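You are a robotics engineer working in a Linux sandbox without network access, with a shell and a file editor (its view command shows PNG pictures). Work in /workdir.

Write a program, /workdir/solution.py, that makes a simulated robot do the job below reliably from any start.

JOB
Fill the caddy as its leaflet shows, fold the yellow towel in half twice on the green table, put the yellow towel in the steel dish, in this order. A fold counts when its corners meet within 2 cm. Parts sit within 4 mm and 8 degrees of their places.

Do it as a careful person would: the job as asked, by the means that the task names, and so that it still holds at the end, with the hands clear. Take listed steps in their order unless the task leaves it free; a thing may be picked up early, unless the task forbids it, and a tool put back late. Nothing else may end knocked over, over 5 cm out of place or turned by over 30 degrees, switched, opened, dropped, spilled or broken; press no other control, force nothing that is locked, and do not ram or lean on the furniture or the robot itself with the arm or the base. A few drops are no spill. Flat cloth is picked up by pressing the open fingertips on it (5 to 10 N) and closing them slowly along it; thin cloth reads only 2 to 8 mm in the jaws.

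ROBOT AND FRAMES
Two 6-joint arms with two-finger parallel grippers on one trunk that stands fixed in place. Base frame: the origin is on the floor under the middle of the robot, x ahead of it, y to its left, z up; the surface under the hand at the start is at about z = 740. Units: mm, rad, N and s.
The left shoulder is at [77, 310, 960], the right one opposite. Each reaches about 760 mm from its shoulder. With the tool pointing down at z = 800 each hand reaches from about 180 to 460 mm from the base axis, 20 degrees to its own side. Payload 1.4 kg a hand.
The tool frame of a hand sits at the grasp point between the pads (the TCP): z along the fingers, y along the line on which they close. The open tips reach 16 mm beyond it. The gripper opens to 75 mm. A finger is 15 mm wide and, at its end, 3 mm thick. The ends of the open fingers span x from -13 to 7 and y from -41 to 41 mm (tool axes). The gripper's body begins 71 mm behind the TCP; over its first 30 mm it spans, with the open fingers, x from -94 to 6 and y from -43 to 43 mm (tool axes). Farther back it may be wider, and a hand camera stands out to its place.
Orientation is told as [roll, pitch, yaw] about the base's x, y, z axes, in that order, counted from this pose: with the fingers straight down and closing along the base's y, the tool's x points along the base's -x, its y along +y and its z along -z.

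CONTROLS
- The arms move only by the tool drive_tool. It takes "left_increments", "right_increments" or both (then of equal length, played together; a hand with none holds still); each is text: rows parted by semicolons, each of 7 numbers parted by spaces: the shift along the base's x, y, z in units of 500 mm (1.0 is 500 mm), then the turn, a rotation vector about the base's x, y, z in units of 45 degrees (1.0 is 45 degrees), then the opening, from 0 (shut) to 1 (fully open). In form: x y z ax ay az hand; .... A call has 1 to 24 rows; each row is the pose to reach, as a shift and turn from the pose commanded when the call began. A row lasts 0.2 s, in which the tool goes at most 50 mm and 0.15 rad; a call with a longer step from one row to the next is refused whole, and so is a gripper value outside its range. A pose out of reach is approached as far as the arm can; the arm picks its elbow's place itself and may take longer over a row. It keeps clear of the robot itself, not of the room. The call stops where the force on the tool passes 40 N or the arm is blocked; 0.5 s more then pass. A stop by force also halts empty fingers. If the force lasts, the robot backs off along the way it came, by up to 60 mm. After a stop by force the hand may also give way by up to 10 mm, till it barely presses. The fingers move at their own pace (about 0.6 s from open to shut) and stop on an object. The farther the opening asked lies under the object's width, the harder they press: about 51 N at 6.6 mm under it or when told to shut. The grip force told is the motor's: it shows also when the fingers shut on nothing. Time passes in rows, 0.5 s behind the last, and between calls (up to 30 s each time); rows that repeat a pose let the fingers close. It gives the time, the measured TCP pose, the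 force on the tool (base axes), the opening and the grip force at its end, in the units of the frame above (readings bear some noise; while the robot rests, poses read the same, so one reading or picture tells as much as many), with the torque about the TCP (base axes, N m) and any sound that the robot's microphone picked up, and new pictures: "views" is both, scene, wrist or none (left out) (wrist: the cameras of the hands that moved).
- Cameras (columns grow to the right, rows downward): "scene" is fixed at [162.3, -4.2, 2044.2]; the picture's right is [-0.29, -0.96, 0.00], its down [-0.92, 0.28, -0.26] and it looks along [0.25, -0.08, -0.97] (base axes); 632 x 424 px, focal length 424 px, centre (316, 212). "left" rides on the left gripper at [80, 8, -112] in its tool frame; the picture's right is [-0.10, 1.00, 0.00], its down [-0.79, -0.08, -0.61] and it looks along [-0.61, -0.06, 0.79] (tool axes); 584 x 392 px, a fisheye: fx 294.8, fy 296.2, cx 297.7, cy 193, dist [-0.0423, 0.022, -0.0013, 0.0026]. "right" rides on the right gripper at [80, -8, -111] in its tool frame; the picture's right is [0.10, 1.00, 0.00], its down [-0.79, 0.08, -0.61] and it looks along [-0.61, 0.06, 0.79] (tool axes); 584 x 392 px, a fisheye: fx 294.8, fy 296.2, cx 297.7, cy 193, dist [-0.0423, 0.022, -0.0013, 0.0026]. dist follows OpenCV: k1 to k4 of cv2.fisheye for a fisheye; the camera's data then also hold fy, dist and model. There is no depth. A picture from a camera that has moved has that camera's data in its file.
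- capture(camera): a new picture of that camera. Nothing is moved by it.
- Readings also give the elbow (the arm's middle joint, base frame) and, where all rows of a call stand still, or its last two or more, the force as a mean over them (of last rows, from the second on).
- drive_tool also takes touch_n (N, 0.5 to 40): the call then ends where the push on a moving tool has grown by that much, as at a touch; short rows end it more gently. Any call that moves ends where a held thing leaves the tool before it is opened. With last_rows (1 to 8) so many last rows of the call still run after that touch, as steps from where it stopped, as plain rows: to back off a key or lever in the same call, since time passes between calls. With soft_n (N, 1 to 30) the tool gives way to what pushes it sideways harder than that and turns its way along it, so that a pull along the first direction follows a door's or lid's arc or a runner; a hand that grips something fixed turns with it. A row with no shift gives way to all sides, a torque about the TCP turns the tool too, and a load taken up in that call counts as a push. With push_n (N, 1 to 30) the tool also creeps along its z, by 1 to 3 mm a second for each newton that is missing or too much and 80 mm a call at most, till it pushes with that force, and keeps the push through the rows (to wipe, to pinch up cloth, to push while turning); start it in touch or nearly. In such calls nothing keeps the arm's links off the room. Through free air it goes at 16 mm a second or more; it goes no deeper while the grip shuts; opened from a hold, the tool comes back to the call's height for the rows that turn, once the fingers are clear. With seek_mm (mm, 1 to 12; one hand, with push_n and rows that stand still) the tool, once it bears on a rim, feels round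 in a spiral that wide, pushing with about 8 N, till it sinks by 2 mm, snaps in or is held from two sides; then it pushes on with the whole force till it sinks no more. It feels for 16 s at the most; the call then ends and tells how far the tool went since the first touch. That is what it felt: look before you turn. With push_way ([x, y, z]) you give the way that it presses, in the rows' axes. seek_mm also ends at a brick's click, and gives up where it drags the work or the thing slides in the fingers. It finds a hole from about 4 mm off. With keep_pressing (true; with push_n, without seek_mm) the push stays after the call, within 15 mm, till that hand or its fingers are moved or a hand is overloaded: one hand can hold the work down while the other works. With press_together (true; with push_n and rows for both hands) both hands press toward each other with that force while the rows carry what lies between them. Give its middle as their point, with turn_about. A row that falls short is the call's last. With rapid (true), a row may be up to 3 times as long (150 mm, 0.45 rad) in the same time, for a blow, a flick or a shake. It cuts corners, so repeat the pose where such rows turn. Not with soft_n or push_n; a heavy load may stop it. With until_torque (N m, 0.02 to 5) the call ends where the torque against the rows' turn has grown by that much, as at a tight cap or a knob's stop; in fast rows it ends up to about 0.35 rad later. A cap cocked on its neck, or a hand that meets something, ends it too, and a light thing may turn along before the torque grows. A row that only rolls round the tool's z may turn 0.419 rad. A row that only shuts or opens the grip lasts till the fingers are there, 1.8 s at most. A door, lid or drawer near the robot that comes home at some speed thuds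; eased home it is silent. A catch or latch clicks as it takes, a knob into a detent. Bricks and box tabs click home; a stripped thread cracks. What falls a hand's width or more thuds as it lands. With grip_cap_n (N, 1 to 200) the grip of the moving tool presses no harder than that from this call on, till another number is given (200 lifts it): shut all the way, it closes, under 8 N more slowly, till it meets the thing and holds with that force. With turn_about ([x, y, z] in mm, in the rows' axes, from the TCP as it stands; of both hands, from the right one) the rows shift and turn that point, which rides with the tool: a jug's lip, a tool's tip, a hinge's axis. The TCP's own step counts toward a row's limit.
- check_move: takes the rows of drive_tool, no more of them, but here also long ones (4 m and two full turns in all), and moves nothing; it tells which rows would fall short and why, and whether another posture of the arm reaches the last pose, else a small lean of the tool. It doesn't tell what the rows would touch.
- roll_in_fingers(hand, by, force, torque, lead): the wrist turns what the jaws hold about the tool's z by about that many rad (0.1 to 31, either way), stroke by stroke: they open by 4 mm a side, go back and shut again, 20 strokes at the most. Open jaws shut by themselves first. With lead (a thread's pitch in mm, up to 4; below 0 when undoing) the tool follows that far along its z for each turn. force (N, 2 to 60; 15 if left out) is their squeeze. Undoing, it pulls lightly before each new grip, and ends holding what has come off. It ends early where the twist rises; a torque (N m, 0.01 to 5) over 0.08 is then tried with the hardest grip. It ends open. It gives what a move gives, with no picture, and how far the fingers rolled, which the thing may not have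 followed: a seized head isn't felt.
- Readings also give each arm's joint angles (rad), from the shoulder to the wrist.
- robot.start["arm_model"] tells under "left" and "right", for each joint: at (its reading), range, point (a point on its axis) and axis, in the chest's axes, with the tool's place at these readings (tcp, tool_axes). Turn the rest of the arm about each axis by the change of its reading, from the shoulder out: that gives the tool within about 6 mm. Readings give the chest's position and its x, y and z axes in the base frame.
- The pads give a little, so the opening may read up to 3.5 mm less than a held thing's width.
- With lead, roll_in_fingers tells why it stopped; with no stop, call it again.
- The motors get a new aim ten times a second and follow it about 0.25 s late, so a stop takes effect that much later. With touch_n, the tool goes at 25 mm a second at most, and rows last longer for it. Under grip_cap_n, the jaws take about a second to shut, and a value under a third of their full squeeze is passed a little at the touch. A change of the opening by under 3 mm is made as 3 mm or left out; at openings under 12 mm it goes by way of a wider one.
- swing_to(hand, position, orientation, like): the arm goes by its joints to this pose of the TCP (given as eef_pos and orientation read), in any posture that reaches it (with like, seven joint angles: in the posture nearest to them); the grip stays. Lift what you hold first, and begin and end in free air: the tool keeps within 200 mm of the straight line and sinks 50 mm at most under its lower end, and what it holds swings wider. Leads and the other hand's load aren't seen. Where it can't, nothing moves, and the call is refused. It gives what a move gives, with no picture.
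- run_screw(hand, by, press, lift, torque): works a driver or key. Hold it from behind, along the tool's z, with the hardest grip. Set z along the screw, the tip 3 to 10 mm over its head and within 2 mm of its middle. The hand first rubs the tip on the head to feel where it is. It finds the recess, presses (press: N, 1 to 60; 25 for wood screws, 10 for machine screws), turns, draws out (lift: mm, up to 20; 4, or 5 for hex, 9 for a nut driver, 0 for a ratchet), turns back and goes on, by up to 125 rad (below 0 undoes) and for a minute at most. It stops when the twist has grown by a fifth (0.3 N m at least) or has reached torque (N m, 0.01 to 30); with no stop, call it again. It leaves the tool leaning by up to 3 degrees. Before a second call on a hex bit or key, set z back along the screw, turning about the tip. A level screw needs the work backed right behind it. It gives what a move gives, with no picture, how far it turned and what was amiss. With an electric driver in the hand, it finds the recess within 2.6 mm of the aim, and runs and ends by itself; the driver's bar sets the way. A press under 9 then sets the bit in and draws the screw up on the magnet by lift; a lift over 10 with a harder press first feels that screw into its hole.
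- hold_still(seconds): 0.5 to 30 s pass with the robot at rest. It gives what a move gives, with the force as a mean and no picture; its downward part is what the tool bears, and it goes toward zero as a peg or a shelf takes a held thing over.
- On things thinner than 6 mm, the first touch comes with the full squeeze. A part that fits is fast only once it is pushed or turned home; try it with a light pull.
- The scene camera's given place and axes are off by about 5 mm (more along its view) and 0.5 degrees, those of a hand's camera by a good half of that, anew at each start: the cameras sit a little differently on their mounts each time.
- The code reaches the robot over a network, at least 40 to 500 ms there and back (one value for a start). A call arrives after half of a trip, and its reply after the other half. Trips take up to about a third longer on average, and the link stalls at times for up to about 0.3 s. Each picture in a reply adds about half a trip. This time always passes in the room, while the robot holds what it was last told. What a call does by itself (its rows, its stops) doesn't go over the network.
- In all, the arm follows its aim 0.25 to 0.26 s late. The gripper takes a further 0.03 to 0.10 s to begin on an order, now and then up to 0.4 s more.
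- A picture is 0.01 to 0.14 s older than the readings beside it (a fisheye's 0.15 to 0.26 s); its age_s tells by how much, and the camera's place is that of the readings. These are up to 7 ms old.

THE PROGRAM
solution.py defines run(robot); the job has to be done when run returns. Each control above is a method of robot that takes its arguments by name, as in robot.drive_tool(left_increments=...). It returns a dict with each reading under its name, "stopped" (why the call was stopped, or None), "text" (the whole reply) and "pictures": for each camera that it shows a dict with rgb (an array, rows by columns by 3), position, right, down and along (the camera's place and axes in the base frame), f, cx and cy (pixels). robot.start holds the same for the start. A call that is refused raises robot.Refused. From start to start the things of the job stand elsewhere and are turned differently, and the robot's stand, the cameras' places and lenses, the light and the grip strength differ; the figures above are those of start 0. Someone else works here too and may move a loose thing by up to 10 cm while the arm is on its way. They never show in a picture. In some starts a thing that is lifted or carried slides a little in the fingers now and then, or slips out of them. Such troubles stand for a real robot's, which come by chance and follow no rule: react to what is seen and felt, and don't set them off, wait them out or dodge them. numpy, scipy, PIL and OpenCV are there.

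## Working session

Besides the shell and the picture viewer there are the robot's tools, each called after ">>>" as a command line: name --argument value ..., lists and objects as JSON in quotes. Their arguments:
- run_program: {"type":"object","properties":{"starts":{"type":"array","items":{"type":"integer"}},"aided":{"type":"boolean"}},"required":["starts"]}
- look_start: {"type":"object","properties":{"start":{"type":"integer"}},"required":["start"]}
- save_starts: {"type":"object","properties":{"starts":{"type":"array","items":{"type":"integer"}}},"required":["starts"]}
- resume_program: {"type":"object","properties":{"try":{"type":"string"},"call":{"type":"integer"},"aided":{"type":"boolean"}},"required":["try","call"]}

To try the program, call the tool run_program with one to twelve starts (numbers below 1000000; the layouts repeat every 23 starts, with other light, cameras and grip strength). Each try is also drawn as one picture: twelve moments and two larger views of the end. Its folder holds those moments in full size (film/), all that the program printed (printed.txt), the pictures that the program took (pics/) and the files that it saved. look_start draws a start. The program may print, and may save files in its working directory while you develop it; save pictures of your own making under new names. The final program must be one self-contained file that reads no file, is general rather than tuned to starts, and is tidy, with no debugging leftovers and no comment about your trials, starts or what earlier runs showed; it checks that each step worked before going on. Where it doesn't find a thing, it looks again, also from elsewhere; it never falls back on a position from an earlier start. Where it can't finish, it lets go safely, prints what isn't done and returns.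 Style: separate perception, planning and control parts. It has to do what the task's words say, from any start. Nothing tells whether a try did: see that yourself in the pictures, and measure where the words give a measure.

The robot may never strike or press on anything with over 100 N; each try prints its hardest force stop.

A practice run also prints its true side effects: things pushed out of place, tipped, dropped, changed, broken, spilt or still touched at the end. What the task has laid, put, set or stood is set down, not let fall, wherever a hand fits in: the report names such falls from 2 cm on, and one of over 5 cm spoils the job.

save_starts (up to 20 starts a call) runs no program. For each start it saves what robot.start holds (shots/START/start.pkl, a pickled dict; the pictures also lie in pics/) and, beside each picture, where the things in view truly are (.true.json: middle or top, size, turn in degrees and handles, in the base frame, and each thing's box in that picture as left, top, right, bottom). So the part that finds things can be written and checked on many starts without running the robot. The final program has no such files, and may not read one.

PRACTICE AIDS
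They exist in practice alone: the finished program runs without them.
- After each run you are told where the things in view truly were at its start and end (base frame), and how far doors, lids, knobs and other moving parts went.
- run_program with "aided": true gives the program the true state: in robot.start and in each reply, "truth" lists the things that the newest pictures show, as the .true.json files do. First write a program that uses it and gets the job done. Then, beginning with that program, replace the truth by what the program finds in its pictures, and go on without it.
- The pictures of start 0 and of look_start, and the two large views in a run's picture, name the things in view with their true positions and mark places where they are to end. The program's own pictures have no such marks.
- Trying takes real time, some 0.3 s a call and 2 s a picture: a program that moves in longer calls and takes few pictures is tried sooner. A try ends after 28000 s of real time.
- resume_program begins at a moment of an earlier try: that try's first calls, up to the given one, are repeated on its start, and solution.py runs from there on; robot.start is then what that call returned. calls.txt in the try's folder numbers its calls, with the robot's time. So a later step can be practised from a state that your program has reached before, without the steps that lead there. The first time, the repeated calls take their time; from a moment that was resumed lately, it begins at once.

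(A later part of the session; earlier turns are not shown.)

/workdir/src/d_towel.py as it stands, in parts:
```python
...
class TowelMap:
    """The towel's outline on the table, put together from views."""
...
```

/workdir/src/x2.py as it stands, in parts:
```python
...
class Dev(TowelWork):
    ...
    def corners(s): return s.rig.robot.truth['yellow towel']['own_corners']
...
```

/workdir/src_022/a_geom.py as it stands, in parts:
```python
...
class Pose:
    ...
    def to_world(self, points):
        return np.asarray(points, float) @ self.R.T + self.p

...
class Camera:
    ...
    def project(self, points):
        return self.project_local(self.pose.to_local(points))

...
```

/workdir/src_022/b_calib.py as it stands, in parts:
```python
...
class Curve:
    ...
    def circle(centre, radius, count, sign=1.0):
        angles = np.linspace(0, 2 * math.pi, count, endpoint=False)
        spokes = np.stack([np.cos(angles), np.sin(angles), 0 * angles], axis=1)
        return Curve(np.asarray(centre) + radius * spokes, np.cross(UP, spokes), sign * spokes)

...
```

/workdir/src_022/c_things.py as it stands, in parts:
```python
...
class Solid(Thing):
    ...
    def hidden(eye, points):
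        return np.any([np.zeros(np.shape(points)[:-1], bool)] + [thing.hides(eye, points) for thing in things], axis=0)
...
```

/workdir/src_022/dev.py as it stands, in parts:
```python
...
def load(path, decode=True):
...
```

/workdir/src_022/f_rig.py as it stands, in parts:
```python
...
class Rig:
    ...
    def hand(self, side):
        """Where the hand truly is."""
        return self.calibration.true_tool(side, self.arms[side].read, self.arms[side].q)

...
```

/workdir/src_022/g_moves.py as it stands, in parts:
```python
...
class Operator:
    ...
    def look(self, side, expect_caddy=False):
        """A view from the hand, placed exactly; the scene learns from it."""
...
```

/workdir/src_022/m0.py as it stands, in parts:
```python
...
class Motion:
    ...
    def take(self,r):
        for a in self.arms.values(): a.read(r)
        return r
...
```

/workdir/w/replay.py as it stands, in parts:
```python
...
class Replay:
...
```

```bash
cd /workdir; cat src/d_towel.py; cat src/x1.py src/x2.py; cat solution.py
```

```text
from c_things import *  # build: drop

# ======================================================================================
# Perception: the towel
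# ======================================================================================
CLOTH_Z = TABLE_Z + 3.0
TOWEL_WIDTH, TOWEL_LENGTH = 278.0, 385.0
LAYER = 4.5
FLAT_FLAW = 1.4


def fit_line(points):
    """A point on the best straight line through the points, its direction and their scatter about it."""
    middle = points.mean(axis=0)
    values, vectors = np.linalg.eigh((points - middle).T @ (points - middle) / len(points))
    direction = vectors[:, -1] * (np.sign(vectors[:, -1] @ (points[-1] - points[0])) or 1.0)
    return middle, direction, math.sqrt(max(values[-2], 0.0))


def crossing(first, second):
    """Where two level lines (point, direction) meet."""
    (p, u), (q, v) = first[:2], second[:2]
    return p + u * np.cross(q - p, v)[2] / (np.cross(u, v)[2] + 1e-9)


class Corner:
    """A corner of the outline; `ahead` leaves it anticlockwise along the outline and `behind` clockwise.

    With `under`, it is the corner of the uppermost layer, which lies on so many others.
    """

    def __init__(self, point, ahead, behind, flaw=0.0, index=0, under=0):
        self.point, self.ahead, self.behind, self.flaw, self.index, self.under = point, ahead, behind, flaw, index, under
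        self.inward = unit(ahead + behind)

    def placed(self, pose):
        return Corner(pose.to_world(self.point), pose.R @ self.ahead, pose.R @ self.behind, self.flaw, self.index, self.under)

    def uppermost(self, view, under):
        """The corner of the uppermost layer here, as the view shows it."""
        frame = Pose(self.point, rot_z(bearing(self.inward) - math.pi / 4))
        ends = layer_ends(view, frame, self.point[2] + LAYER * under, True)
        return Corner(self.point if ends is None else frame.to_world(ends), *frame.R.T[:2], under=under)


class Hem:
    """A short side of the towel that lies free between two corners, named as seen from outside the cloth.

    `flat` names the ends that lie flat; at the other one, if there is one, the cloth is bunched.
    """

    def __init__(self, left, right, flat=()):
        self.left, self.right, self.flat = left, right, list(flat)
        self.span, self.along = np.linalg.norm(right.point - left.point), unit(right.point - left.point)
        self.flaw = left.flaw + right.flaw + max(TOWEL_WIDTH - 10.0 - self.span, 0.0) / 25.0


class TowelMap:
    """The towel's outline on the table, put together from views."""

    STEP = 2.0

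    def __init__(self, middle, half=450.0, cell=2.0, z=CLOTH_Z):
        self.grid, self.z = Grid(np.asarray(middle)[:2] - half, np.asarray(middle)[:2] + half, cell), z
        self.points = self.grid.points(z)
        self.rgb = np.full(self.points.shape, np.nan, np.float32)
        self.quality = np.zeros(self.grid.shape)
        self.bare = np.zeros(self.grid.shape, bool)
        self.mask = self.bare.copy()
        self.outline = np.zeros((0, 3))
        self.eyes = []

    def add(self, view, hidden=None):
        rgb = view.colours(self.points)
        sight = view.camera.pose.p - self.points
        length = np.linalg.norm(sight, axis=-1)
        quality = np.where(np.isfinite(rgb[..., 0]), (sight[..., 2] / length) ** 3 * 300.0 / (length + 300.0), 0.0)
        if hidden is not None:
            quality[hidden(view.camera.pose.p, self.points)] = 0.0
        better = quality > self.quality
        self.rgb[better], self.quality[better] = rgb[better], quality[better]
        self.bare |= ndimage.binary_erosion(is_table(rgb) & (quality > 0.1))
        self.eyes.append(view.camera.pose.p)
        self._trace()

    def _trace(self):
        mask = ndimage.binary_closing(is_towel(self.rgb) & ~self.bare, iterations=2)
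        labels, count = ndimage.label(ndimage.binary_opening(mask))
        sizes = np.bincount(labels.ravel())[1:] * self.grid.cell ** 2
        if count == 0 or sizes.max() < 1500.0:
            self.mask, self.outline = np.zeros_like(mask), np.zeros((0, 3))
            return
        self.mask = ndimage.binary_fill_holes(ndimage.binary_dilation(labels == sizes.argmax() + 1) & mask)
        fine = cv2.resize(cv2.GaussianBlur(self.mask.astype(np.float32), (0, 0), 0.7), None, fx=2, fy=2)
        contours = cv2.findContours((fine > 0.42).astype(np.uint8), cv2.RETR_EXTERNAL, cv2.CHAIN_APPROX_NONE)[0]
        points = self.grid.place(max(contours, key=len)[:, 0, ::-1] / 2.0 - 0.25, self.z)
        points = ndimage.gaussian_filter1d(points, 1.0, axis=0, mode="wrap")
        points = points[::-1] if np.cross(points, np.roll(points, -1, axis=0))[:, 2].sum() < 0 else points
        run = np.concatenate([[0.0], np.cumsum(np.linalg.norm(np.diff(points, axis=0), axis=1))])
        self.outline = np.stack([np.interp(np.arange(0.0, run[-1], self.STEP), run, axis) for axis in points.T], 1)

    @property
    def area(self):
        return self.mask.sum() * self.grid.cell ** 2

    @property
    def middle(self):
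        return self.points[self.mask].mean(axis=0)

    def doubtful(self, least=0.2):
        """Points of the outline next to which the table has not been seen well."""
        near = ndimage.minimum_filter(self.quality, 7)
        return self.outline[self.grid.lookup(near, self.outline) < least]

    def stretch(self, index, first, last):
        """The outline from `first` to `last` mm onward from the point with this index."""
        steps = np.arange(round(first / self.STEP), round(last / self.STEP), 1 if last > first else -1)
        return self.outline[(index + steps) % len(self.outline)]

    def corners(self):
        """The outline's convex corners, those most like a flat, free corner of the cloth first."""
        if len(self.outline) < 60:
            return []
        ahead, behind = (np.roll(self.outline, k, axis=0) - self.outline for k in (-10, 10))
        angles = np.arctan2(np.cross(ahead, behind)[:, 2], np.sum(ahead * behind, axis=1)) % (2 * math.pi)
        peaks = (angles == ndimage.minimum_filter1d(angles, 17, mode="wrap")) & (angles < 2.5)
        shade = np.nan_to_num(self.rgb[..., 0])
        seen = ndimage.minimum_filter(self.quality, 5) > 0.05
        corners = []
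        for index in np.flatnonzero(peaks):
            lines = [fit_line(self.stretch(index, sign * 6.0, sign * 46.0)) for sign in (1.0, -1.0)]
            point, angle = crossing(*lines), math.acos(np.clip(lines[0][1] @ lines[1][1], -1.0, 1.0))
            blunt = np.linalg.norm(self.stretch(index, -10.0, 10.0) - point, axis=1).min()
            point = point if blunt < 8.0 else self.outline[index]
            patch = point + np.array([a * lines[0][1] + b * lines[1][1]
                                      for a in range(7, 46, 4) for b in range(7, 46, 4) if a + b < 62])
            tones = self.grid.lookup(shade, patch)
            flaw = ((angle - math.pi / 2) / 0.3) ** 2 + (max(blunt - 2.0, 0.0) / 3.0) ** 2
            flaw += (lines[0][2] ** 2 + lines[1][2] ** 2) / 1.2 ** 2 + (tones.std() / (tones.mean() + 1) / 0.1) ** 2
            if self.grid.lookup(seen, self.stretch(index, -20.0, 20.0)).min() > 0.5:
                corners.append(Corner(point, lines[0][1], lines[1][1], math.sqrt(flaw), index))
        return sorted(corners, key=lambda corner: corner.flaw)

    def tips(self):
        """The corners by how likely they are the cloth's own: in a heap, those stand out farthest."""
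        return sorted(self.corners(), key=lambda corner: corner.flaw - min(np.linalg.norm(corner.point - self.middle), 165.0) / 10.0)

    def corner_near(self, point, reach=30.0):
        near = [corner for corner in self.corners() if np.linalg.norm((corner.point - point)[:2]) < reach]
        return near[0] if near else None

    def hem_end(self, held, hem):
        """The corner whose hem, "ahead" or "behind", runs straight to a hand that holds its other end; or None."""
        for corner in self.corners():
            toward = at_height(held - corner.point, 0.0)
            if corner.flaw < 3.5 and 185.0 < np.linalg.norm(toward) < TOWEL_WIDTH + 8.0 and getattr(corner, hem) @ unit(toward) > 0.85:
                return corner
        return None

    def straight_run(self, corner, sign):
        """How far the outline runs on from the corner, ahead (1) or behind (-1), without a bend."""
        points = self.stretch(corner.index, 0.0, sign * 420.0)
        chords = line_of_sight(points[0], points[10:])[0]
        turned = np.sum(chords[:-12] * line_of_sight(points[10:-12], points[22:])[0], axis=1) < 0.87
        return self.STEP * (14 + np.argmax([*turned, True]))

    def hems(self, left_at=None):
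        """The stretches of the outline that are short sides of the towel, the flattest first.

        `left_at` tells where a corner has just been left, which may be too bunched to show as one.
        """
        hems, shade = [], np.nan_to_num(self.rgb[..., 0])
        for left, right in itertools.permutations([corner for corner in self.corners() if corner.flaw < 5.0], 2):
            hem, run = Hem(left, right), self.STEP * ((right.index - left.index) % len(self.outline))
            if not -55.0 < hem.span - TOWEL_WIDTH < 12.0 or run > 1.1 * hem.span:
                continue
            edge, inward = self.stretch(left.index, 16.0, run - 16.0), np.cross(UP, hem.along)
            border = self.grid.lookup(shade, edge[:, None] + np.outer((8.0, 14.0, 20.0, 26.0), inward))
            for end, strip, along in (("left", border[:-35], left.ahead), ("right", border[35:], -right.behind)):
                if getattr(hem, end).flaw < FLAT_FLAW and along @ hem.along > 0.92 and strip.std() < 0.08 * strip.mean():
                    hem.flat.append(end)
            if hem.flat and np.abs((edge - left.point) @ inward).max() < 20.0:
                hems.append(hem)
        for end, along in (("left", "ahead"), ("right", "behind")) if left_at is not None and not hems else ():
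            corner = self.hem_end(left_at, along)
            if corner is not None and corner.flaw < FLAT_FLAW:
                bunch = Corner(corner.point + (TOWEL_WIDTH - 20.0) * unit(left_at - corner.point), UP, UP, 4.0)
                hems.append(Hem(corner, bunch, [end]) if end == "left" else Hem(bunch, corner, [end]))
        return sorted(hems, key=lambda hem: (-len(hem.flat), hem.flaw))

    def rectangle(self, yaw=0.0):
        """The rectangle that fits the outline's sides, with its x axis near this yaw."""
        turn = math.radians(cv2.minAreaRect(self.outline[:, :2].astype(np.float32))[2])
        frame = Pose(self.middle, rot_z(yaw + wrap(4 * (turn - yaw)) / 4))
        for _ in range(2):
            local = frame.to_local(self.outline)[:, :2]
            scaled = (local - (local.max(axis=0) + local.min(axis=0)) / 2) / np.ptp(local, axis=0)
            sides = [(sign * scaled[:, axis] > 0.25) & (np.abs(scaled[:, 1 - axis]) < 0.4)
                     for axis in (0, 1) for sign in (-1, 1)]
            slopes = [np.polyfit(local[side, 1 - k // 2], local[side, k // 2], 1)[0] for k, side in enumerate(sides)]
            low, high = np.reshape([np.median(local[side, k // 2]) for k, side in enumerate(sides)], (2, 2)).T
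            frame = frame @ Pose((*(low + high) / 2, 0.0), rot_z(np.mean(slopes * np.array([-1, -1, 1, 1]))))
        return Rectangle(frame, high - low, np.abs(np.max(np.abs(frame.to_local(self.outline)[:, :2]) - (high - low) / 2, axis=1)))


class Rectangle:
    """The folded towel's frame and size, and how far its outline strays from that."""

    def __init__(self, frame, size, strays=0.0):
        self.frame, self.size, self.stray = frame, size, float(np.quantile(strays, 0.95))

    def corner_frame(self, x, y):
        """The frame at a corner (x and y are 1 or -1) whose axes run inward along the sides."""
        return self.frame @ Pose((x * self.size[0] / 2, y * self.size[1] / 2, 0.0), np.diag([-x, -y, 1.0]))

    def corner(self, x, y, under=0):
        frame = self.corner_frame(x, y)
        return Corner(frame.p, *frame.R.T[:2][::int(x * y)], under=under)

    def corners(self):
        return [self.corner(x, y) for x, y in ((-1, 1), (-1, -1), (1, -1), (1, 1))]

    def fits(self, length, width):
        return self.stray < 14.0 and all(-12.0 < excess < 24.0 for excess in self.size - (length, width))


def layer_ends(view, corner, z, uppermost):
    """Where the uppermost layer, or else the cloth as a whole, ends at this corner frame; None if that is not seen.

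    Lines are followed outward from within the cloth: a layer's edge shows as a sudden fall in brightness.
    """
    run, depths = np.arange(65.0, -30.0, -0.5), np.array([15.0, 15.0, 0.0])
    for axis, spread in ((0, 30.0), (1, 30.0), (0, 14.0), (1, 14.0)):
        lines = depths[1 - axis] + np.linspace(4.0, 4.0 + spread, 12)
        rgb = view.colours(at_height(corner.p, z) + lines[:, None, None] * corner.R[:, 1 - axis]
                           + run[:, None] * corner.R[:, axis])
        shade = ndimage.gaussian_filter(np.log(rgb[..., 0] + rgb[..., 1] + 10.0), 0.7)
        ends = (rgb[..., 0] < 1.35 * rgb[..., 2])[:, 3:-2] | uppermost & (shade[:, :-5] - shade[:, 5:] > 0.13)
        if ends.any(axis=1).mean() < 0.7:
            return None
        depths[axis] = np.median(run[ends.argmax(axis=1)][ends.any(axis=1)]) - (2.0 if uppermost else 1.0)
    return depths


class Heap(Thing):
    """The towel as something to keep clear of: a mound over its outline."""

    def __init__(self, towel):
        self.grid, self.middle = towel.grid, towel.middle
        self.gaps = towel.grid.cell * (ndimage.distance_transform_edt(~towel.mask)
                                       - ndimage.distance_transform_edt(towel.mask))

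    def distance(self, points):
        gaps, heights = self.grid.lookup(self.gaps, points, 200.0), np.asarray(points)[..., 2] - TABLE_Z
        return np.maximum(np.maximum(gaps + 8.0, heights - 55.0), 0.7 * (gaps + heights))

    def hides(self, eye, points):
        rays = line_of_sight(eye, points)[0]
        return np.any([self.distance(points - back * rays) < -3.0 for back in (10.0, 25.0, 40.0)], axis=0)
"""dev-only: aided experiment helpers (2)"""
from h_caddy import *
import dev, pickle, time, os, types
np.set_printoptions(precision=1,suppress=True,linewidth=170)
def ticket(path='/workdir/w/ticket'):
    k=0
    while True:
        try: os.close(os.open(f'{path}_{k}',os.O_CREAT|os.O_EXCL)); return k
        except FileExistsError: k+=1
def fresh(robot,run,call):
    """an Operator for a resumed try without a pickled state"""
    L=dev.load(f'/workdir/runs/{run}/log.pkl'); robot=dev.Recorder(robot); robot.n=call
    op=Operator(types.SimpleNamespace(start=L[0][3])); rig=op.rig; rig.robot=robot
    for n,name,kw,r in L[1:call+1]:
        if name!='drive_tool': continue
        rig.take(r)
        for s in SIDES:
            if f'{s}_increments' in kw:
                row=np.array(kw[f'{s}_increments'].split(';')[-1].split(),float); a=rig.arms[s]
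                a.aim=a.read if (r['stopped'] or 'out of reach' in r['text']) else a.aim.nudged(np.r_[row[:3]*500,row[3:6]*math.pi/4]); a.opening=row[6]*75
    for l in L[:call+1]:
        for t in l[3].get('truth',[]) or []: robot.truth[t['name']]=dict(t,call=l[0])
    return op
def save(op,tag,*more):
    r=op.rig.robot; op.rig.robot=None; pickle.dump((op,r.n,r.truth,*more),open(f'state_{tag}.pkl','wb')); op.rig.robot=r; note('saved',tag)
def resume(robot,path):
    op,n,truth,*more=pickle.load(open(path,'rb')); r=op.rig.robot=dev.Recorder(robot); r.truth.update({**truth,**r.truth}); r.n=n; return (op,*more)
def tow(op,tag=''):
    r=op.rig.robot; t=r.truth['yellow towel']; c=np.array(t['own_corners'])
    note(tag,'corners',c.astype(int).tolist(),'open',t['lies_open'],'top',t['top_z'],'' if t['call']==r.n else 'OLD',{k:v for k,v in t.items() if k not in('name','centre','corners','top_z','own_corners','lies_open','box','call')} or ''); return c
def reach(op,side,p,yaw=None,tilt=0.0,rise=0,lean=False):
    az=op.space.kinematics[side].azimuth(p); yaw=az if yaw is None else yaw
    for t in np.arange(tilt,1.3,0.05):
        R=rot(-t*heading(az+math.pi/2))@hand_axes(yaw) if lean else hand_axes(yaw,t*np.sign(math.cos(yaw-az)))
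        P=tip_pose(p,R)
        if op.space.reaches(side,P) and op.space.reaches(side,P.shifted((0,0,rise))): return P
def pinch(op,poses,opening=40,force=6,rows=6,lift=25,shot=()):
    rig=op.rig
    for k,P in poses.items(): op.go(k,P.shifted((0,0,45)),opening,ignore=('towel',))
    rig.follow({k:[P.shifted((0,0,8))] for k,P in poses.items()},step=25); rig.settle({k:P.shifted((0,0,8)) for k,P in poses.items()},1.0,2)
    up={k:rig.arms[k].aim for k in poses}; f0={k:rig.arms[k].force for k in poses}
    rig.nudge({k:np.array([0,0,-8,0,0,0])+rig.arms[k].give(P,-force*UP,P.to_world((0,0,16))) for k,P in poses.items()},step=10,rest=2)
    for k,P in poses.items(): note(k,'press dev',P.twist_to(rig.hand(k))[:3],'f',rig.arms[k].force-f0[k],'tilt',round(math.degrees(math.acos(min(1,-P.R[2,2])))))
    for k in shot: rig.picture(k)
    if not rig.grip({k:0 for k in poses},rows): note('cut',rig.reply['stopped'][:70]); rig.grip({k:0 for k in poses},2)
    rig.drive({k:straight(rig.arms[k].aim,up[k].shifted((0,0,lift-8)),12,.1)+[up[k].shifted((0,0,lift-8))] for k in poses})
    for k in poses: note(k,'width',rig.arms[k].width)
    for k in shot: rig.picture(k)
    return {k:rig.arms[k].width>1.0 for k in poses}
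def release(op,sides,opening=40,lift=60):
    op.rig.grip({k:opening for k in sides},3); op.rig.follow({k:[op.space.lifted(k,op.rig.hand(k),op.rig.hand(k).p[2]+lift)] for k in sides},step=25)
"""dev-only: towel experiments"""
from i_towel import *
from x1 import ticket,save,resume,tow
import dev,pickle,os,traceback
def top(op,M,tag):
    c=np.array(op.rig.robot.truth['yellow towel']['own_corners']); n=op.rig.robot.n
    im=np.nan_to_num(M.rgb).clip(0,255).astype(np.uint8)[::-1,::-1,::-1].copy(); px=lambda q:(int(M.grid.shape[1]-1-M.grid.cells(q)[1]),int(M.grid.shape[0]-1-M.grid.cells(q)[0]))
    for i,q in enumerate(c): cv2.circle(im,px(q),1,(0,0,255),-1); cv2.putText(im,str(i),(px(q)[0]+(-12,4,4,-12)[i],px(q)[1]+(12,-3,12,-3)[i]),0,.35,(0,0,255),1)
    for q in M.corners()[:5] if tag!='rect' else (): cv2.putText(im,'%.1f'%q.flaw,(px(q.point-30*q.inward)[0]-10,px(q.point-30*q.inward)[1]+4),0,.4,(255,255,255),1)
    o=px(M.middle) if M.area else (130,130); o=np.clip(o,130,M.grid.shape[0]-130); cv2.imwrite(f'top_{n:03d}_{tag}.png',im[o[1]-130:o[1]+130,o[0]-130:o[0]+130]); pickle.dump((M.grid,M.rgb,M.quality,M.bare,c),open(f'map_{n:03d}.pkl','wb'))
def stack(c,yaw=0.):
    """corner offsets in a frame of this yaw, lowest first"""
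    c=np.array(c); i=lambda v:str(np.round(v).astype(int).tolist()).replace(' ',''); R=rot_z(-yaw)
    if distance.pdist(c[:,:2]).max()<120:
        k=np.argsort(c[:,2]); c=c[k]; return 'four '+''.join(map(str,k))+i(c[0])+' '+' '.join(i(R@(q-c[0])) for q in c[1:])+' max %.0f'%distance.pdist(c[:,:2]).max()
    out=[]
    for pair in sorted(((0,1),(2,3)),key=lambda p:-(R@c[p[0]])[1]):
        a,b=sorted(c[list(pair)],key=lambda q:q[2]); out.append(i(a)+i(R@(b-a)))
    return 'pairs '+' '.join(out)
class Dev(TowelWork):
    yaw=0.
    def corners(s): return s.rig.robot.truth['yellow towel']['own_corners']
    def st(s): return stack(s.corners(),s.yaw)
    def log(s,tag,shoot=True):
        if shoot:
            for k in SIDES: s.rig.picture(k)
        t=s.rig.robot.truth['yellow towel']
        note(tag,s.st(),'' if t['call']==s.rig.robot.n else 'OLD','tips',*[s.rig.hand(k).to_world(19*UP).round() for k in s.holds])
    def log_map(s,M,tag,*more):
        top(s.operator,M,tag); note(tag,s.st() if tag=='rect' else np.array(s.corners()).astype(int)[:,:2].tolist(),*more)
    def lift(s,fold,site): s.yaw=bearing(site.R[:,0]); super().lift(fold,site)
    def watch(s,p):
        P=s.planner.hand_at('left',at_height(p,900),-math.pi/2+.3,lean=True)
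        try: s.operator.go('left',Pose(P.p,hand_axes(-math.pi/2+.3,.75)),75.)
        except Exception as e: note('nowatch',e)
def first(T,rounds=8):
    op=T.operator
    for k in range(rounds):
        try:
            M=T.map_towel(T.scene.things['towel'].middle); T.log_map(M,'hems',[(h.left.point[:2],h.right.point[:2],round(h.flaw,1),h.flat) for h in M.hems(T.left_at)])
            line=T.spread(M) and T.fold(FIRST_FOLD)
            if line:
                F=T.measure(line.to_world((96,0,0)),T.yaw); print('f1',op.rig.robot.n,T.st()); save(op,'f1',F); return F
        except Trouble as e: print('TROUBLE',e,op.rig.robot.n); note('TROUBLE',e); T.let_go()
    raise Trouble('no fold')
def refold(T,F):
    T.take_top(F); line=T.fold(FIRST_FOLD); F=T.measure(line.to_world((96,0,0)),T.yaw); print('f1',T.rig.robot.n,T.st()); save(T.operator,'f1r',F); return F
def second(T,F):
    T.yaw=bearing(F.frame.R[:,0]); SECOND_FOLD.span=F.size[0]; T.take_side(F); T.log('both'); line=T.fold(SECOND_FOLD)
    F=T.measure(line.to_world((70,0,0)),T.yaw); print('f2',T.rig.robot.n,T.st()); save(T.operator,'f2',F); return F
def third(T,F,*how):
    T.yaw=bearing(F.frame.R[:,0]); T.stow(F,*how); T.yaw=-math.pi/2; F=T.measure(T.scene.things['dish'].pose.p,T.yaw,750.); print('dish',how,T.st())
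def guard(T,f):
    try: f()
    except Trouble as e: print('TROUBLE',e,T.rig.robot.n,T.st()); note('TROUBLE',e)
def main(robot,*how):
    robot=dev.Recorder(robot); op=Operator(robot); op.survey(); work=CaddyWork(op); note('lost',op.scene.lost,'V',how)
    ok=work.fill(); print('filled',ok,robot.n)
    if not ok: return
    T=Dev(op); y=T.planner.caddy_berth()
    if y>op.calibration.caddy.p[1]: print('slid',work.slide_to(y))
    save(op,'caddy'); guard(T,lambda:third(T,second(T,first(T)),*how))
import sys; sys.path.insert(0,'/workdir/src')
from x2 import *
def run(robot):
    op,F,_=resume(robot,'/workdir/runs/022_start54/state_f1b.pkl'); T=Dev(op)
    guard(T,lambda:third(T,second(T,refold(T,F)),70.,17.,-8.))
```

```bash
cd /workdir; cat src/f_rig.py src/g_moves.py; tail -30 runs/026_start54/dbg.txt; ls runs/026_start54/pics | tail -20
```

```text
from e_cloth import *  # build: drop

# ======================================================================================
# Control: the arms, moved in true poses
# ======================================================================================
MOST_ROWS = 24
JOINT_STIFFNESS = 1000.0 * np.array([80.0, 80.0, 80.0, 10.0, 10.0, 10.0])


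class Arm:
    """One arm's latest readings and the pose that it was last told to take."""

    def __init__(self, side, start):
        self.side = side
        self.kinematics = Kinematics(start["arm_model"][side], np.array(start["chest position"], float))
        self.take(start)
        self.aim, self.opening = self.read, FULL_OPENING
        self.aim_is_exact = True
        self.nominal_mount = self.read.inverse() @ Camera(start["pictures"][side]).pose

    def take(self, reply):
        def reading(name):
            return np.array(reply[f"{self.side}_{name}"], float)

        turn = Rotation.from_euler("xyz", reading("orientation")).as_matrix()
        self.read = Pose(reading("eef_pos"), turn @ FINGERS_DOWN)
        self.q = reading("joint angles")[list(Kinematics.MOVING)]
        self.force = reading("mean force" if f"{self.side}_mean force" in reply else "wrist_force")
        self.width = float(reading("grip_width"))

    def give(self, pose, force, point):
        """How far the command must lie beyond `pose` for the hand to exert `force` at `point`."""
        q = self.kinematics.inverse(pose)[0]
        tool, points, axes = self.kinematics.chain(q)
        torques = np.cross(axes, point - points) @ force
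        return tool.twist_to(self.kinematics.forward(q + torques / JOINT_STIFFNESS))


class Rig:
    """Drives the robot: turns true poses into rows, follows the commands and takes pictures."""

    def __init__(self, robot):
        self.robot = robot
        self.arms = {side: Arm(side, robot.start) for side in SIDES}
        self.kinematics = {side: arm.kinematics for side, arm in self.arms.items()}
        self.calibration = Calibration(self.kinematics)
        self.reply, self.at_rest = robot.start, True
        for side, arm in self.arms.items():
            view = View(side, robot.start["pictures"][side], arm.read, arm.q, arm.width)
            self.calibration.mounts[side] = measure_mount([view], arm.nominal_mount)

    def hand(self, side):
        """Where the hand truly is."""
        return self.calibration.true_tool(side, self.arms[side].read, self.arms[side].q)

    def drive(self, paths, openings=None, **options):
        """Play commanded poses (and openings in mm) row by row; tells whether all rows ran."""
        openings = openings or {}
        count = max(len(rows) for rows in (*paths.values(), *openings.values()))
        for first in range(0, count, MOST_ROWS):
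            arguments = {}
            for side in {*paths, *openings}:
                arm = self.arms[side]
                path, widths = paths.get(side, [arm.aim]), openings.get(side, [arm.opening])
                rows = []
                for k in range(first, min(count, first + MOST_ROWS)):
                    pose, width = path[min(k, len(path) - 1)], widths[min(k, len(widths) - 1)]
                    twist = arm.aim.twist_to(pose)
                    numbers = [*twist[:3] / 500, *twist[3:] / (math.pi / 4), np.clip(width / FULL_OPENING, 0, 1)]
                    rows.append(" ".join(f"{number:.5f}" for number in numbers))
                arguments[f"{side}_increments"] = "; ".join(rows)
                arm.aim, arm.opening = pose, width
            self.take(self.robot.drive_tool(views="none", **arguments, **options))
            if self.reply["stopped"] is not None or "out of reach" in self.reply["text"]:
                for side in {*paths, *openings}:
                    self.arms[side].aim, self.arms[side].aim_is_exact = self.arms[side].read, False
                return False
        return True

    def renew_aim(self, side):
        """In free air, give the arm its aim anew if a call that ended early has left that in doubt."""
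        arm = self.arms[side]
        if arm.aim_is_exact:
            return
        angles = Rotation.from_matrix(arm.aim.R @ FINGERS_DOWN.T).as_euler("xyz")
        note('renew', side, arm.aim.twist_to(arm.read) * [1, 1, 1, 57, 57, 57])
        try:
            self.take(self.robot.swing_to(hand=side, position=arm.aim.p.tolist(), orientation=angles.tolist(),
                                          like=[float(angle) for angle in self.reply[f"{side}_joint angles"]]))
        except self.robot.Refused as refusal:
            note('refused', refusal)
            return
        note('renewed', side, arm.aim.twist_to(arm.read) * [1, 1, 1, 57, 57, 57], self.reply['stopped'])
        arm.aim_is_exact = self.reply["stopped"] is None

    def take(self, reply):
        self.reply, self.at_rest = reply, False
        for arm in self.arms.values():
            arm.take(reply)

    def follow(self, ways, step=45.0, turn=0.13, rest=1, openings=None, **options):
        """Move the hands through true poses on straight lines; all hands pass their n-th pose together."""
        paths = {side: [] for side in ways}
        for k in range(max(len(way) for way in ways.values())):
            legs = {}
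            for side, way in ways.items():
                start = paths[side][-1] if paths[side] else self.arms[side].aim
                legs[side] = (start, self.calibration.reading_for(side, way[min(k, len(way) - 1)]))
            count = max(len(straight(start, end, step, turn)) for start, end in legs.values())
            for side, (start, end) in legs.items():
                paths[side] += [start.toward(end, (n + 1) / count) for n in range(count)]
        return self.drive({side: path + path[-1:] * rest for side, path in paths.items()}, openings, **options)

    def move(self, side, *way, opening=None, **options):
        return self.follow({side: way}, openings=None if opening is None else {side: [opening]}, **options)

    def play(self, side, poses, openings=None):
        """Move the hand through true poses, one a row."""
        path = [self.calibration.reading_for(side, pose) for pose in poses]
        return self.drive({side: straight(self.arms[side].aim, path[0]) + path[1:]}, openings and {side: openings})

    def nudge(self, twists, step=20.0, rest=1, **options):
        """Shift the commands by these twists, whatever they were."""
        paths = {side: straight(self.arms[side].aim, self.arms[side].aim.nudged(twist), step, 0.1)
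                 for side, twist in twists.items()}
        return self.drive({side: path + path[-1:] * rest for side, path in paths.items()}, **options)

    def settle(self, goals, tolerance=0.6, rounds=3):
        """Correct the commands until the hands rest at these true poses."""
        for _ in range(rounds):
            misses = {side: self.hand(side).twist_to(goal) for side, goal in goals.items()}
            misses = {side: miss for side, miss in misses.items()
                      if max(np.linalg.norm(miss[:3]), 60 * np.linalg.norm(miss[3:])) > tolerance}
            if not misses or not self.nudge(misses):
                break

    def grip(self, openings, rows=4, **options):
        """Bring the fingers to these openings (mm) evenly over so many rows."""
        ramps = {side: list(np.linspace(self.arms[side].opening, width, rows + 1)[1:])
                 for side, width in openings.items()}
        return self.drive({}, ramps, **options)

    def picture(self, side):
        """A new view from the resting hand, placed by the arm's model."""
        if not self.at_rest:
            self.take(self.robot.hold_still(seconds=0.5))
            self.at_rest = True
        arm = self.arms[side]
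        picture = self.robot.capture(camera=side)["pictures"][side]
        read = Camera(picture).pose @ arm.nominal_mount.inverse()
        view = View(side, picture, read, arm.kinematics.inverse(read)[0], arm.width)
        view.mask_hand(self.calibration.mounts[side])
        self.calibration.place(view)
        return view
from f_rig import *  # build: drop

# Hand poses (x, y, z, yaw, tilt) from which the cameras together see all of the table that the arms reach.
STATIONS = {"left": [(280, 230, 960, -0.15, -0.05), (400, 130, 1000, -0.35, 0.15), (450, 170, 1010, -0.15, 0.45),
                     (460, 400, 1010, 0.1, 0.35), (330, 450, 970, 0.3, 0.05)],
            "right": [(280, -570, 970, -0.6, 0.05), (400, -520, 1010, -0.3, 0.3), (460, -300, 1010, 0.0, 0.45),
                      (410, -130, 1000, 0.2, 0.2), (260, -110, 960, 0.6, 0.0)]}
STATION_SHIFTS = ((0.0, 0.0, 0.0), (-25.0, 45.0, 25.0), (-10.0, -45.0, -15.0))


class Trouble(Exception):
    """A step did not go as planned; whoever asked for it may look again and retry."""


class Load:
    """A part in a hand, at `grip` in the tool frame."""

    def __init__(self, name, grip):
        self.name, self.shape, self.grip = name, SHAPES[name], grip

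    def balls(self):
        balls = self.shape.balls()
        return np.column_stack([self.grip.to_world(balls[:, :3]), balls[:, 3]])

    def solid(self, hand):
        return Solid(self.shape, hand @ self.grip)


class Operator:
    """Planned moves and looks, shared by the steps of the job."""

    def __init__(self, robot):
        self.rig = Rig(robot)
        self.calibration = self.rig.calibration
        self.scene = Scene(self.calibration)
        self.space = Space(self.scene)
        self.loads = {side: None for side in SIDES}
        self.surveys = 0

    def note_arms(self):
        for side in SIDES:
            self.space.note_arm(side, self.rig.hand(side), self.rig.arms[side].opening)

    def go(self, side, goal, opening=None, ignore=(), lift=0.0, again=True):
        """Take the hand to a true pose through free air, after lifting it straight up by `lift`."""
        self.note_arms()
        width, load = max(self.rig.arms[side].width, opening or 0.0), self.loads[side]
        start = self.rig.hand(side).shifted(lift * UP)
        way = self.space.route(side, start, goal, width, load and load.balls(), ignore)
        if way is None:
            raise Trouble(f"the {side} hand has no free way")
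        first = straight(self.rig.hand(side), start, 20.0) + [start] if lift else []
        if not self.rig.move(side, *first, *way, opening=opening, step=49.5, turn=0.148):
            note('cut', self.rig.reply['text'][:260])
            if again and self.rig.reply["stopped"] is None:
                return self.go(side, goal, opening, ignore, again=False)
            raise Trouble(f"the {side} hand was stopped on its way")
        if goal.p[2] > TABLE_Z + 150.0:
            self.rig.renew_aim(side)
        self.rig.settle({side: goal}, 9.0, 1)
        if np.linalg.norm(self.rig.hand(side).p - goal.p) > 15.0:
            raise Trouble(f"the {side} hand has not arrived")

    def rise(self, side, height):
        """Lift the hand by up to this much, as straight as its reach allows."""
        hand = self.rig.hand(side)
        for rise in np.arange(height, 0.0, -10.0):
            goal = self.space.lifted(side, hand, hand.p[2] + rise)
            if goal is not None and np.linalg.norm((goal.p - hand.p)[:2]) < 0.4 * rise:
                self.rig.move(side, goal, step=20.0)
                return

    def rest_pose(self, side):
        sign = 1.0 if side == "left" else -1.0
        return Pose((260.0, sign * 520.0, 960.0), hand_axes(sign * 0.8, 0.1))

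    def park(self, side):
        if np.linalg.norm(self.rig.hand(side).p - self.rest_pose(side).p) > 30.0:
            self.go(side, self.rest_pose(side))

    def look(self, side, expect_caddy=False):
        """A view from the hand, placed exactly; the scene learns from it."""
        view = self.rig.picture(side)
        held = [load.solid(self.rig.hand(hand)) for hand, load in self.loads.items() if load]
        view.shows_caddy = self.scene.align(view, held)
        if view.shows_caddy is False and expect_caddy:
            view.shows_caddy = self.scene.find_caddy([view], held)
        self.scene.check_parts(view, held)
        return view

    def view(self, side, points, heights, avoid=(), expect_caddy=False):
        """Move the open hand to where its camera shows the points, and look."""
        self.note_arms()
        pose = self.space.viewpoint(side, np.atleast_2d(points), heights, self.rig.hand(side), avoid)
        if pose is None:
            raise Trouble(f"the {side} hand has no place to look from")
        self.go(side, pose, None if self.loads[side] else FULL_OPENING)
        return self.look(side, expect_caddy)

    def survey(self):
        """Look over the whole table with both hands, from other places each time, and find everything anew."""
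        views, shift = [], STATION_SHIFTS[self.surveys % len(STATION_SHIFTS)]
        self.surveys += 1
        for side in SIDES if self.scene.things else ():
            self.park(side)
        for stations in zip(*STATIONS.values()):
            goals = {side: Pose(np.add(station[:3], shift), hand_axes(*station[3:]))
                     for side, station in zip(STATIONS, stations)}
            ways = {side: self.space.sweep(side, self.rig.hand(side), goal) for side, goal in goals.items()}
            self.rig.follow(ways, 49.5, 0.148, rest=2, openings={side: [FULL_OPENING] for side in SIDES})
            views += [self.rig.picture(side) for side in SIDES]
        self.scene.take_in(views, [load.name for load in self.loads.values() if load])
336 sight right (array([10.3,  8.7,  0.3]), 0.0)
342 pinch right 40.0 4.0 tilt 11.4 width 5.1
345 sight left (array([  2.9, -19. ,  -0.2]), 0.0)
351 pinch left 40.0 4.0 tilt 0.0 width 7.0
360 sight left (array([ 2.8, -0. ,  0.2]), 0.0)
366 pinch left 37.0 2.5 tilt 0.0 width 3.8
366 site [ 380. -160.  743.] 0.58
373 hang pairs [266,-55,790][-2,-38,344] [405,-276,788][3,-16,348]  tips [ 412. -264. 1137.] [ 293.  -84. 1145.]
377 apex pairs [329,-17,743][192,-26,127] [483,-240,743][188,-6,131]  tips [ 642. -119.  878.] [515.  66. 880.]
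381 lower left (array([319.7, -21.6, 742.7]), 0.5, array([ 7.1, -7.1, -0. ]))
382 lower right (array([ 474. , -246.7,  743.3]), 0.7, array([7.3, 6.8, 0. ]))
382 near pairs [329,-17,743][39,-24,52] [483,-240,743][27,-6,54]  tips [ 508. -207.  794.] [386. -19. 802.]
385 lower left (array([320.2, -21.4, 742.7]), 0.4, array([ 7. , -7.2, -0. ]))
386 lower right (array([ 473.5, -245. ,  743.1]), 0.7, array([7.4, 6.7, 0. ]))
386 before pairs [329,-17,743][36,-14,26] [483,-240,743][30,3,40]  tips [ 505. -195.  780.] [378. -11. 775.]
395 left pairs [322,-18,743][-13,-3,6] [483,-239,743][-16,6,9]  tips
402 rect pairs [322,-18,743][-13,-3,6] [483,-239,743][-16,6,9] [469.9 -79.6 743. ] 0.58 [197.9 284.4] 4
402 saved f1r
405 sight right (array([ -1.7, -13.7,   0.3]), 0.9)
410 pinch right 52.0 11.0 tilt 28.5 width 5.6
418 sight right (array([-10. ,  11.4,  -0.3]), 2.5)
422 pinch right 60.0 13.0 tilt 28.5 width 8.2
426 sight left None
426 TROUBLE the towel's corner is not where it was
430_right.json
430_right.png
433_left.json
433_left.png
434_right.json
434_right.png
442_left.json
442_left.png
443_right.json
443_right.png
448_right.json
448_right.png
451_right.json
451_right.png
454_right.json
454_right.png
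467_right.json
467_right.png
476_left.json
476_left.png
```

```bash
cd /workdir; cat src/dev.py; cat w/v2.py; tail -8 runs/026_start54/calls.txt; ls runs/026_start54
```

```text
"""Development-only helpers (recording)."""
import pickle, cv2, numpy as np, time
class Recorder:
    def __init__(self, robot):
        self._r = robot; self.Refused = robot.Refused; self.start = robot.start; self.n = 0
        self.f = open('log.pkl', 'wb'); self._save('start', {}, robot.start); self.last = robot.start; self.truth = {}
        self._truth(robot.start); REC[0] = self
    def _truth(self, r):
        t = r.get('truth')
        if t:
            for th in (t['things'] if isinstance(t, dict) else t):
                self.truth[th['name']] = dict(th, call=self.n)
    def _save(self, name, kw, r):
        r = dict(r); r['pictures'] = {c: dict(p, rgb=cv2.imencode('.png', p['rgb'])[1]) for c, p in r.get('pictures', {}).items()}
        pickle.dump((self.n, name, kw, r), self.f); self.f.flush()
    def __getattr__(self, name):
        fn = getattr(self._r, name)
        def call(**kw):
            self.n += 1
            r = fn(**kw); self._save(name, kw, r); self._truth(r); self.last = r
            return r
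        return call
def load(path, decode=True):
    out = []
    with open(path, 'rb') as f:
        while True:
            try: n, name, kw, r = pickle.load(f)
            except (EOFError, pickle.UnpicklingError): break
            if decode:
                for p in r['pictures'].values(): p['rgb'] = cv2.imdecode(p['rgb'], 1)
            out.append((n, name, kw, r))
    return out
REC=[None]
def note(*a):
    np.set_printoptions(precision=1,suppress=True,linewidth=170)
    with open('dbg.txt','a') as f: print(REC[0].n if REC[0] else '',*[round(float(x),2) if isinstance(x,(float,np.floating)) else x for x in a],file=f)
import sys; sys.path.insert(0,'/workdir/w'); from replay import *
os.makedirs('/tmp/rp',exist_ok=True); os.chdir('/tmp/rp'); open('dbg.txt','w')
from x2 import *; from mont import mont
ims=[];lab=[]
for spec in sys.argv[1:]:
  run,calls=spec.split(':'); op,n,truth=pickle.load(open(f'/workdir/runs/{run}/state_caddy.pkl','rb'))[:3]
  R=Replay(run,n); op.rig.robot=R; cal=op.calibration
  for k in map(int,calls.split(',')):
    l=R.L[k]; side=l[2]['camera']; j=max(i for i in R.L if i<k and R.L[i][1]!='capture'); op.rig.take(R.L[j][3]); R.n=k-1
    v=op.rig.picture(side); im=np.nan_to_num(v.whole).clip(0,255).astype(np.uint8)[...,::-1].copy()
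    T={t['name']:t for t in l[3]['truth']}
    print(k,'moved since last reply',op.rig.arms[side].read.twist_to(v.tool_read)*[1,1,1,57,57,57],'t',R.L[j][3]['t'],l[3].get('t'),R.L[j][1],R.L[j][2].get(side+'_increments','')[-150:])
    if 'yellow towel' in T:
      for q in v.camera.project(np.array(T['yellow towel']['own_corners'],float)): cv2.circle(im,(int(q[0]),int(q[1])),2,(0,0,255),-1)
    for q in v.camera.project(np.vstack([table_outline(cal.state[cal.TABLE]).points,caddy_outline(()).placed(cal.caddy).points])): cv2.circle(im,(int(np.clip(q[0],-9,999)),int(np.clip(q[1],-9,999))),1,(255,0,0),-1)
    ims.append(im); lab.append(f'{run[-2:]} {k}')
mont(ims,3,'/workdir/w/a.png',scale=1,labels=lab)
419 701.1 s drive_tool
420 703.6 s drive_tool
421 706.4 s drive_tool
422 708.7 s drive_tool
423 714.3 s drive_tool
424 715.2 s drive_tool
425 716.4 s hold_still
426 716.6 s capture
calls.txt
dbg.txt
film
film.png
log.pkl
map_402.pkl
pics
printed.txt
solution.py
state_f1r.pkl
top_402_rect.png
```

```bash
cd /workdir; cat w/replay.py | head -50; cat > w/s1.py <<'E'
import sys; sys.path.insert(0,'/workdir/w'); from replay import *
os.makedirs('/tmp/rp',exist_ok=True); os.chdir('/tmp/rp'); open('dbg.txt','w')
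from x2 import *; from mont import mont
run,state=sys.argv[1:3]
op,n,truth,F=pickle.load(open(f'/workdir/runs/{run}/state_{state}.pkl','rb'))[:4]
R=Replay(run,n); op.rig.robot=R; ims=[];lab=[]
for k in map(int,sys.argv[3].split(',')):
    l=R.L[k]; side=l[2]['camera']; j=max(i for i in R.L if i<k and R.L[i][1]!='capture'); op.rig.take(R.L[j][3]); op.rig.at_rest=True; R.n=k-1
    v=op.look(side); im=np.nan_to_num(v.whole).clip(0,255).astype(np.uint8)[...,::-1].copy()
    T={t['name']:t for t in l[3]['truth']}; c=np.array(T['yellow towel']['own_corners'],float); print(k,c.round().tolist(),op.rig.hand(side).p)
    for q in v.camera.project(c): cv2.circle(im,(int(q[0]),int(q[1])),2,(0,0,255),-1)
    cs=np.array([q.point for q in F.corners()])
    for q in v.camera.project(cs): cv2.circle(im,(int(q[0]),int(q[1])),3,(255,0,0),1)
    p=cs[np.argmin(np.linalg.norm(cs-op.rig.hand(side).to_world(110*UP),axis=1))]
    M=TowelMap(p,130.,1.); M.add(v,op.scene.hidden('towel')); print([(q.point-p,round(q.flaw,1)) for q in M.corners()])
    m=np.nan_to_num(M.rgb).clip(0,255).astype(np.uint8)[::-1,::-1,::-1].copy(); m[(M.quality<0.05)[::-1,::-1]]//=3
    ims+=[im,cv2.resize(m,(392,392))]; lab+=[str(k),'']
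ims=[np.hstack(ims[i:i+2]) for i in range(0,len(ims),2)]
cv2.imwrite('/workdir/w/a.png',np.vstack(ims))
E
cd /tmp/rp && python /workdir/w/s1.py 026_start54 f1r 405,418,426
```

```text
"""replay a logged run offline with the current code; stops where the call names differ"""
import sys,os,pickle; sys.path.insert(0,'/workdir/src'); sys.path.insert(0,'/workdir/w')
import dev,numpy as np
class End(Exception): pass
class Replay:
    class Refused(Exception): pass
    def __init__(s,run,n=0,last=10**9):
        s.L={l[0]:l for l in dev.load(f'/workdir/runs/{run}/log.pkl')}; s.n=n; s.start=s.L[min(s.L)][3]; s.truth={}; s.last_=last
        for k in sorted(s.L):
            if k<=n: s._t(s.L[k][3])
        dev.REC[0]=s
    def _t(s,r):
        for th in r.get('truth') or []: s.truth[th['name']]=dict(th,call=s.n)
    def __getattr__(s,name):
        if name.startswith('_'): raise AttributeError(name)
        def call(**kw):
            s.n+=1
            if s.n not in s.L or s.n>s.last_: raise End(s.n)
            l=s.L[s.n]
            if l[1]!=name: raise End(f'{s.n}: {name} vs logged {l[1]}')
            s._t(l[3]); return l[3]
        return call
405 [[322.0, -18.0, 743.0], [313.0, -28.0, 749.0], [466.0, -243.0, 752.0], [483.0, -239.0, 743.0]] [303.1 -60.4 845.3]
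[(array([ -2.2, -13.8,   0. ]), 0.9), (array([ 128.3, -129. ,    0. ]), 1.1), (array([  90.6, -129. ,    0. ]), 2.0)]
418 [[306.0, -14.0, 743.0], [313.0, -19.0, 752.0], [450.0, -239.0, 748.0], [469.0, -234.0, 743.0]] [317.8 -70.8 842.9]
[(array([ 128.3, -128.2,    0. ]), 0.2), (array([  70.3, -128.2,    0. ]), 1.4), (array([84.7, 68.3,  0. ]), 2.4), (array([-11.5,  -2.3,   0. ]), 2.6)]
426 [[332.0, -50.0, 743.0], [337.0, -54.0, 754.0], [436.0, -235.0, 748.0], [453.0, -229.0, 743.0]] [494.9  84.9 849.7]
[(array([ -70.8, -128.2,    0. ]), 4.0), (array([ -64.5, -128.2,    0. ]), 5.6)]
```

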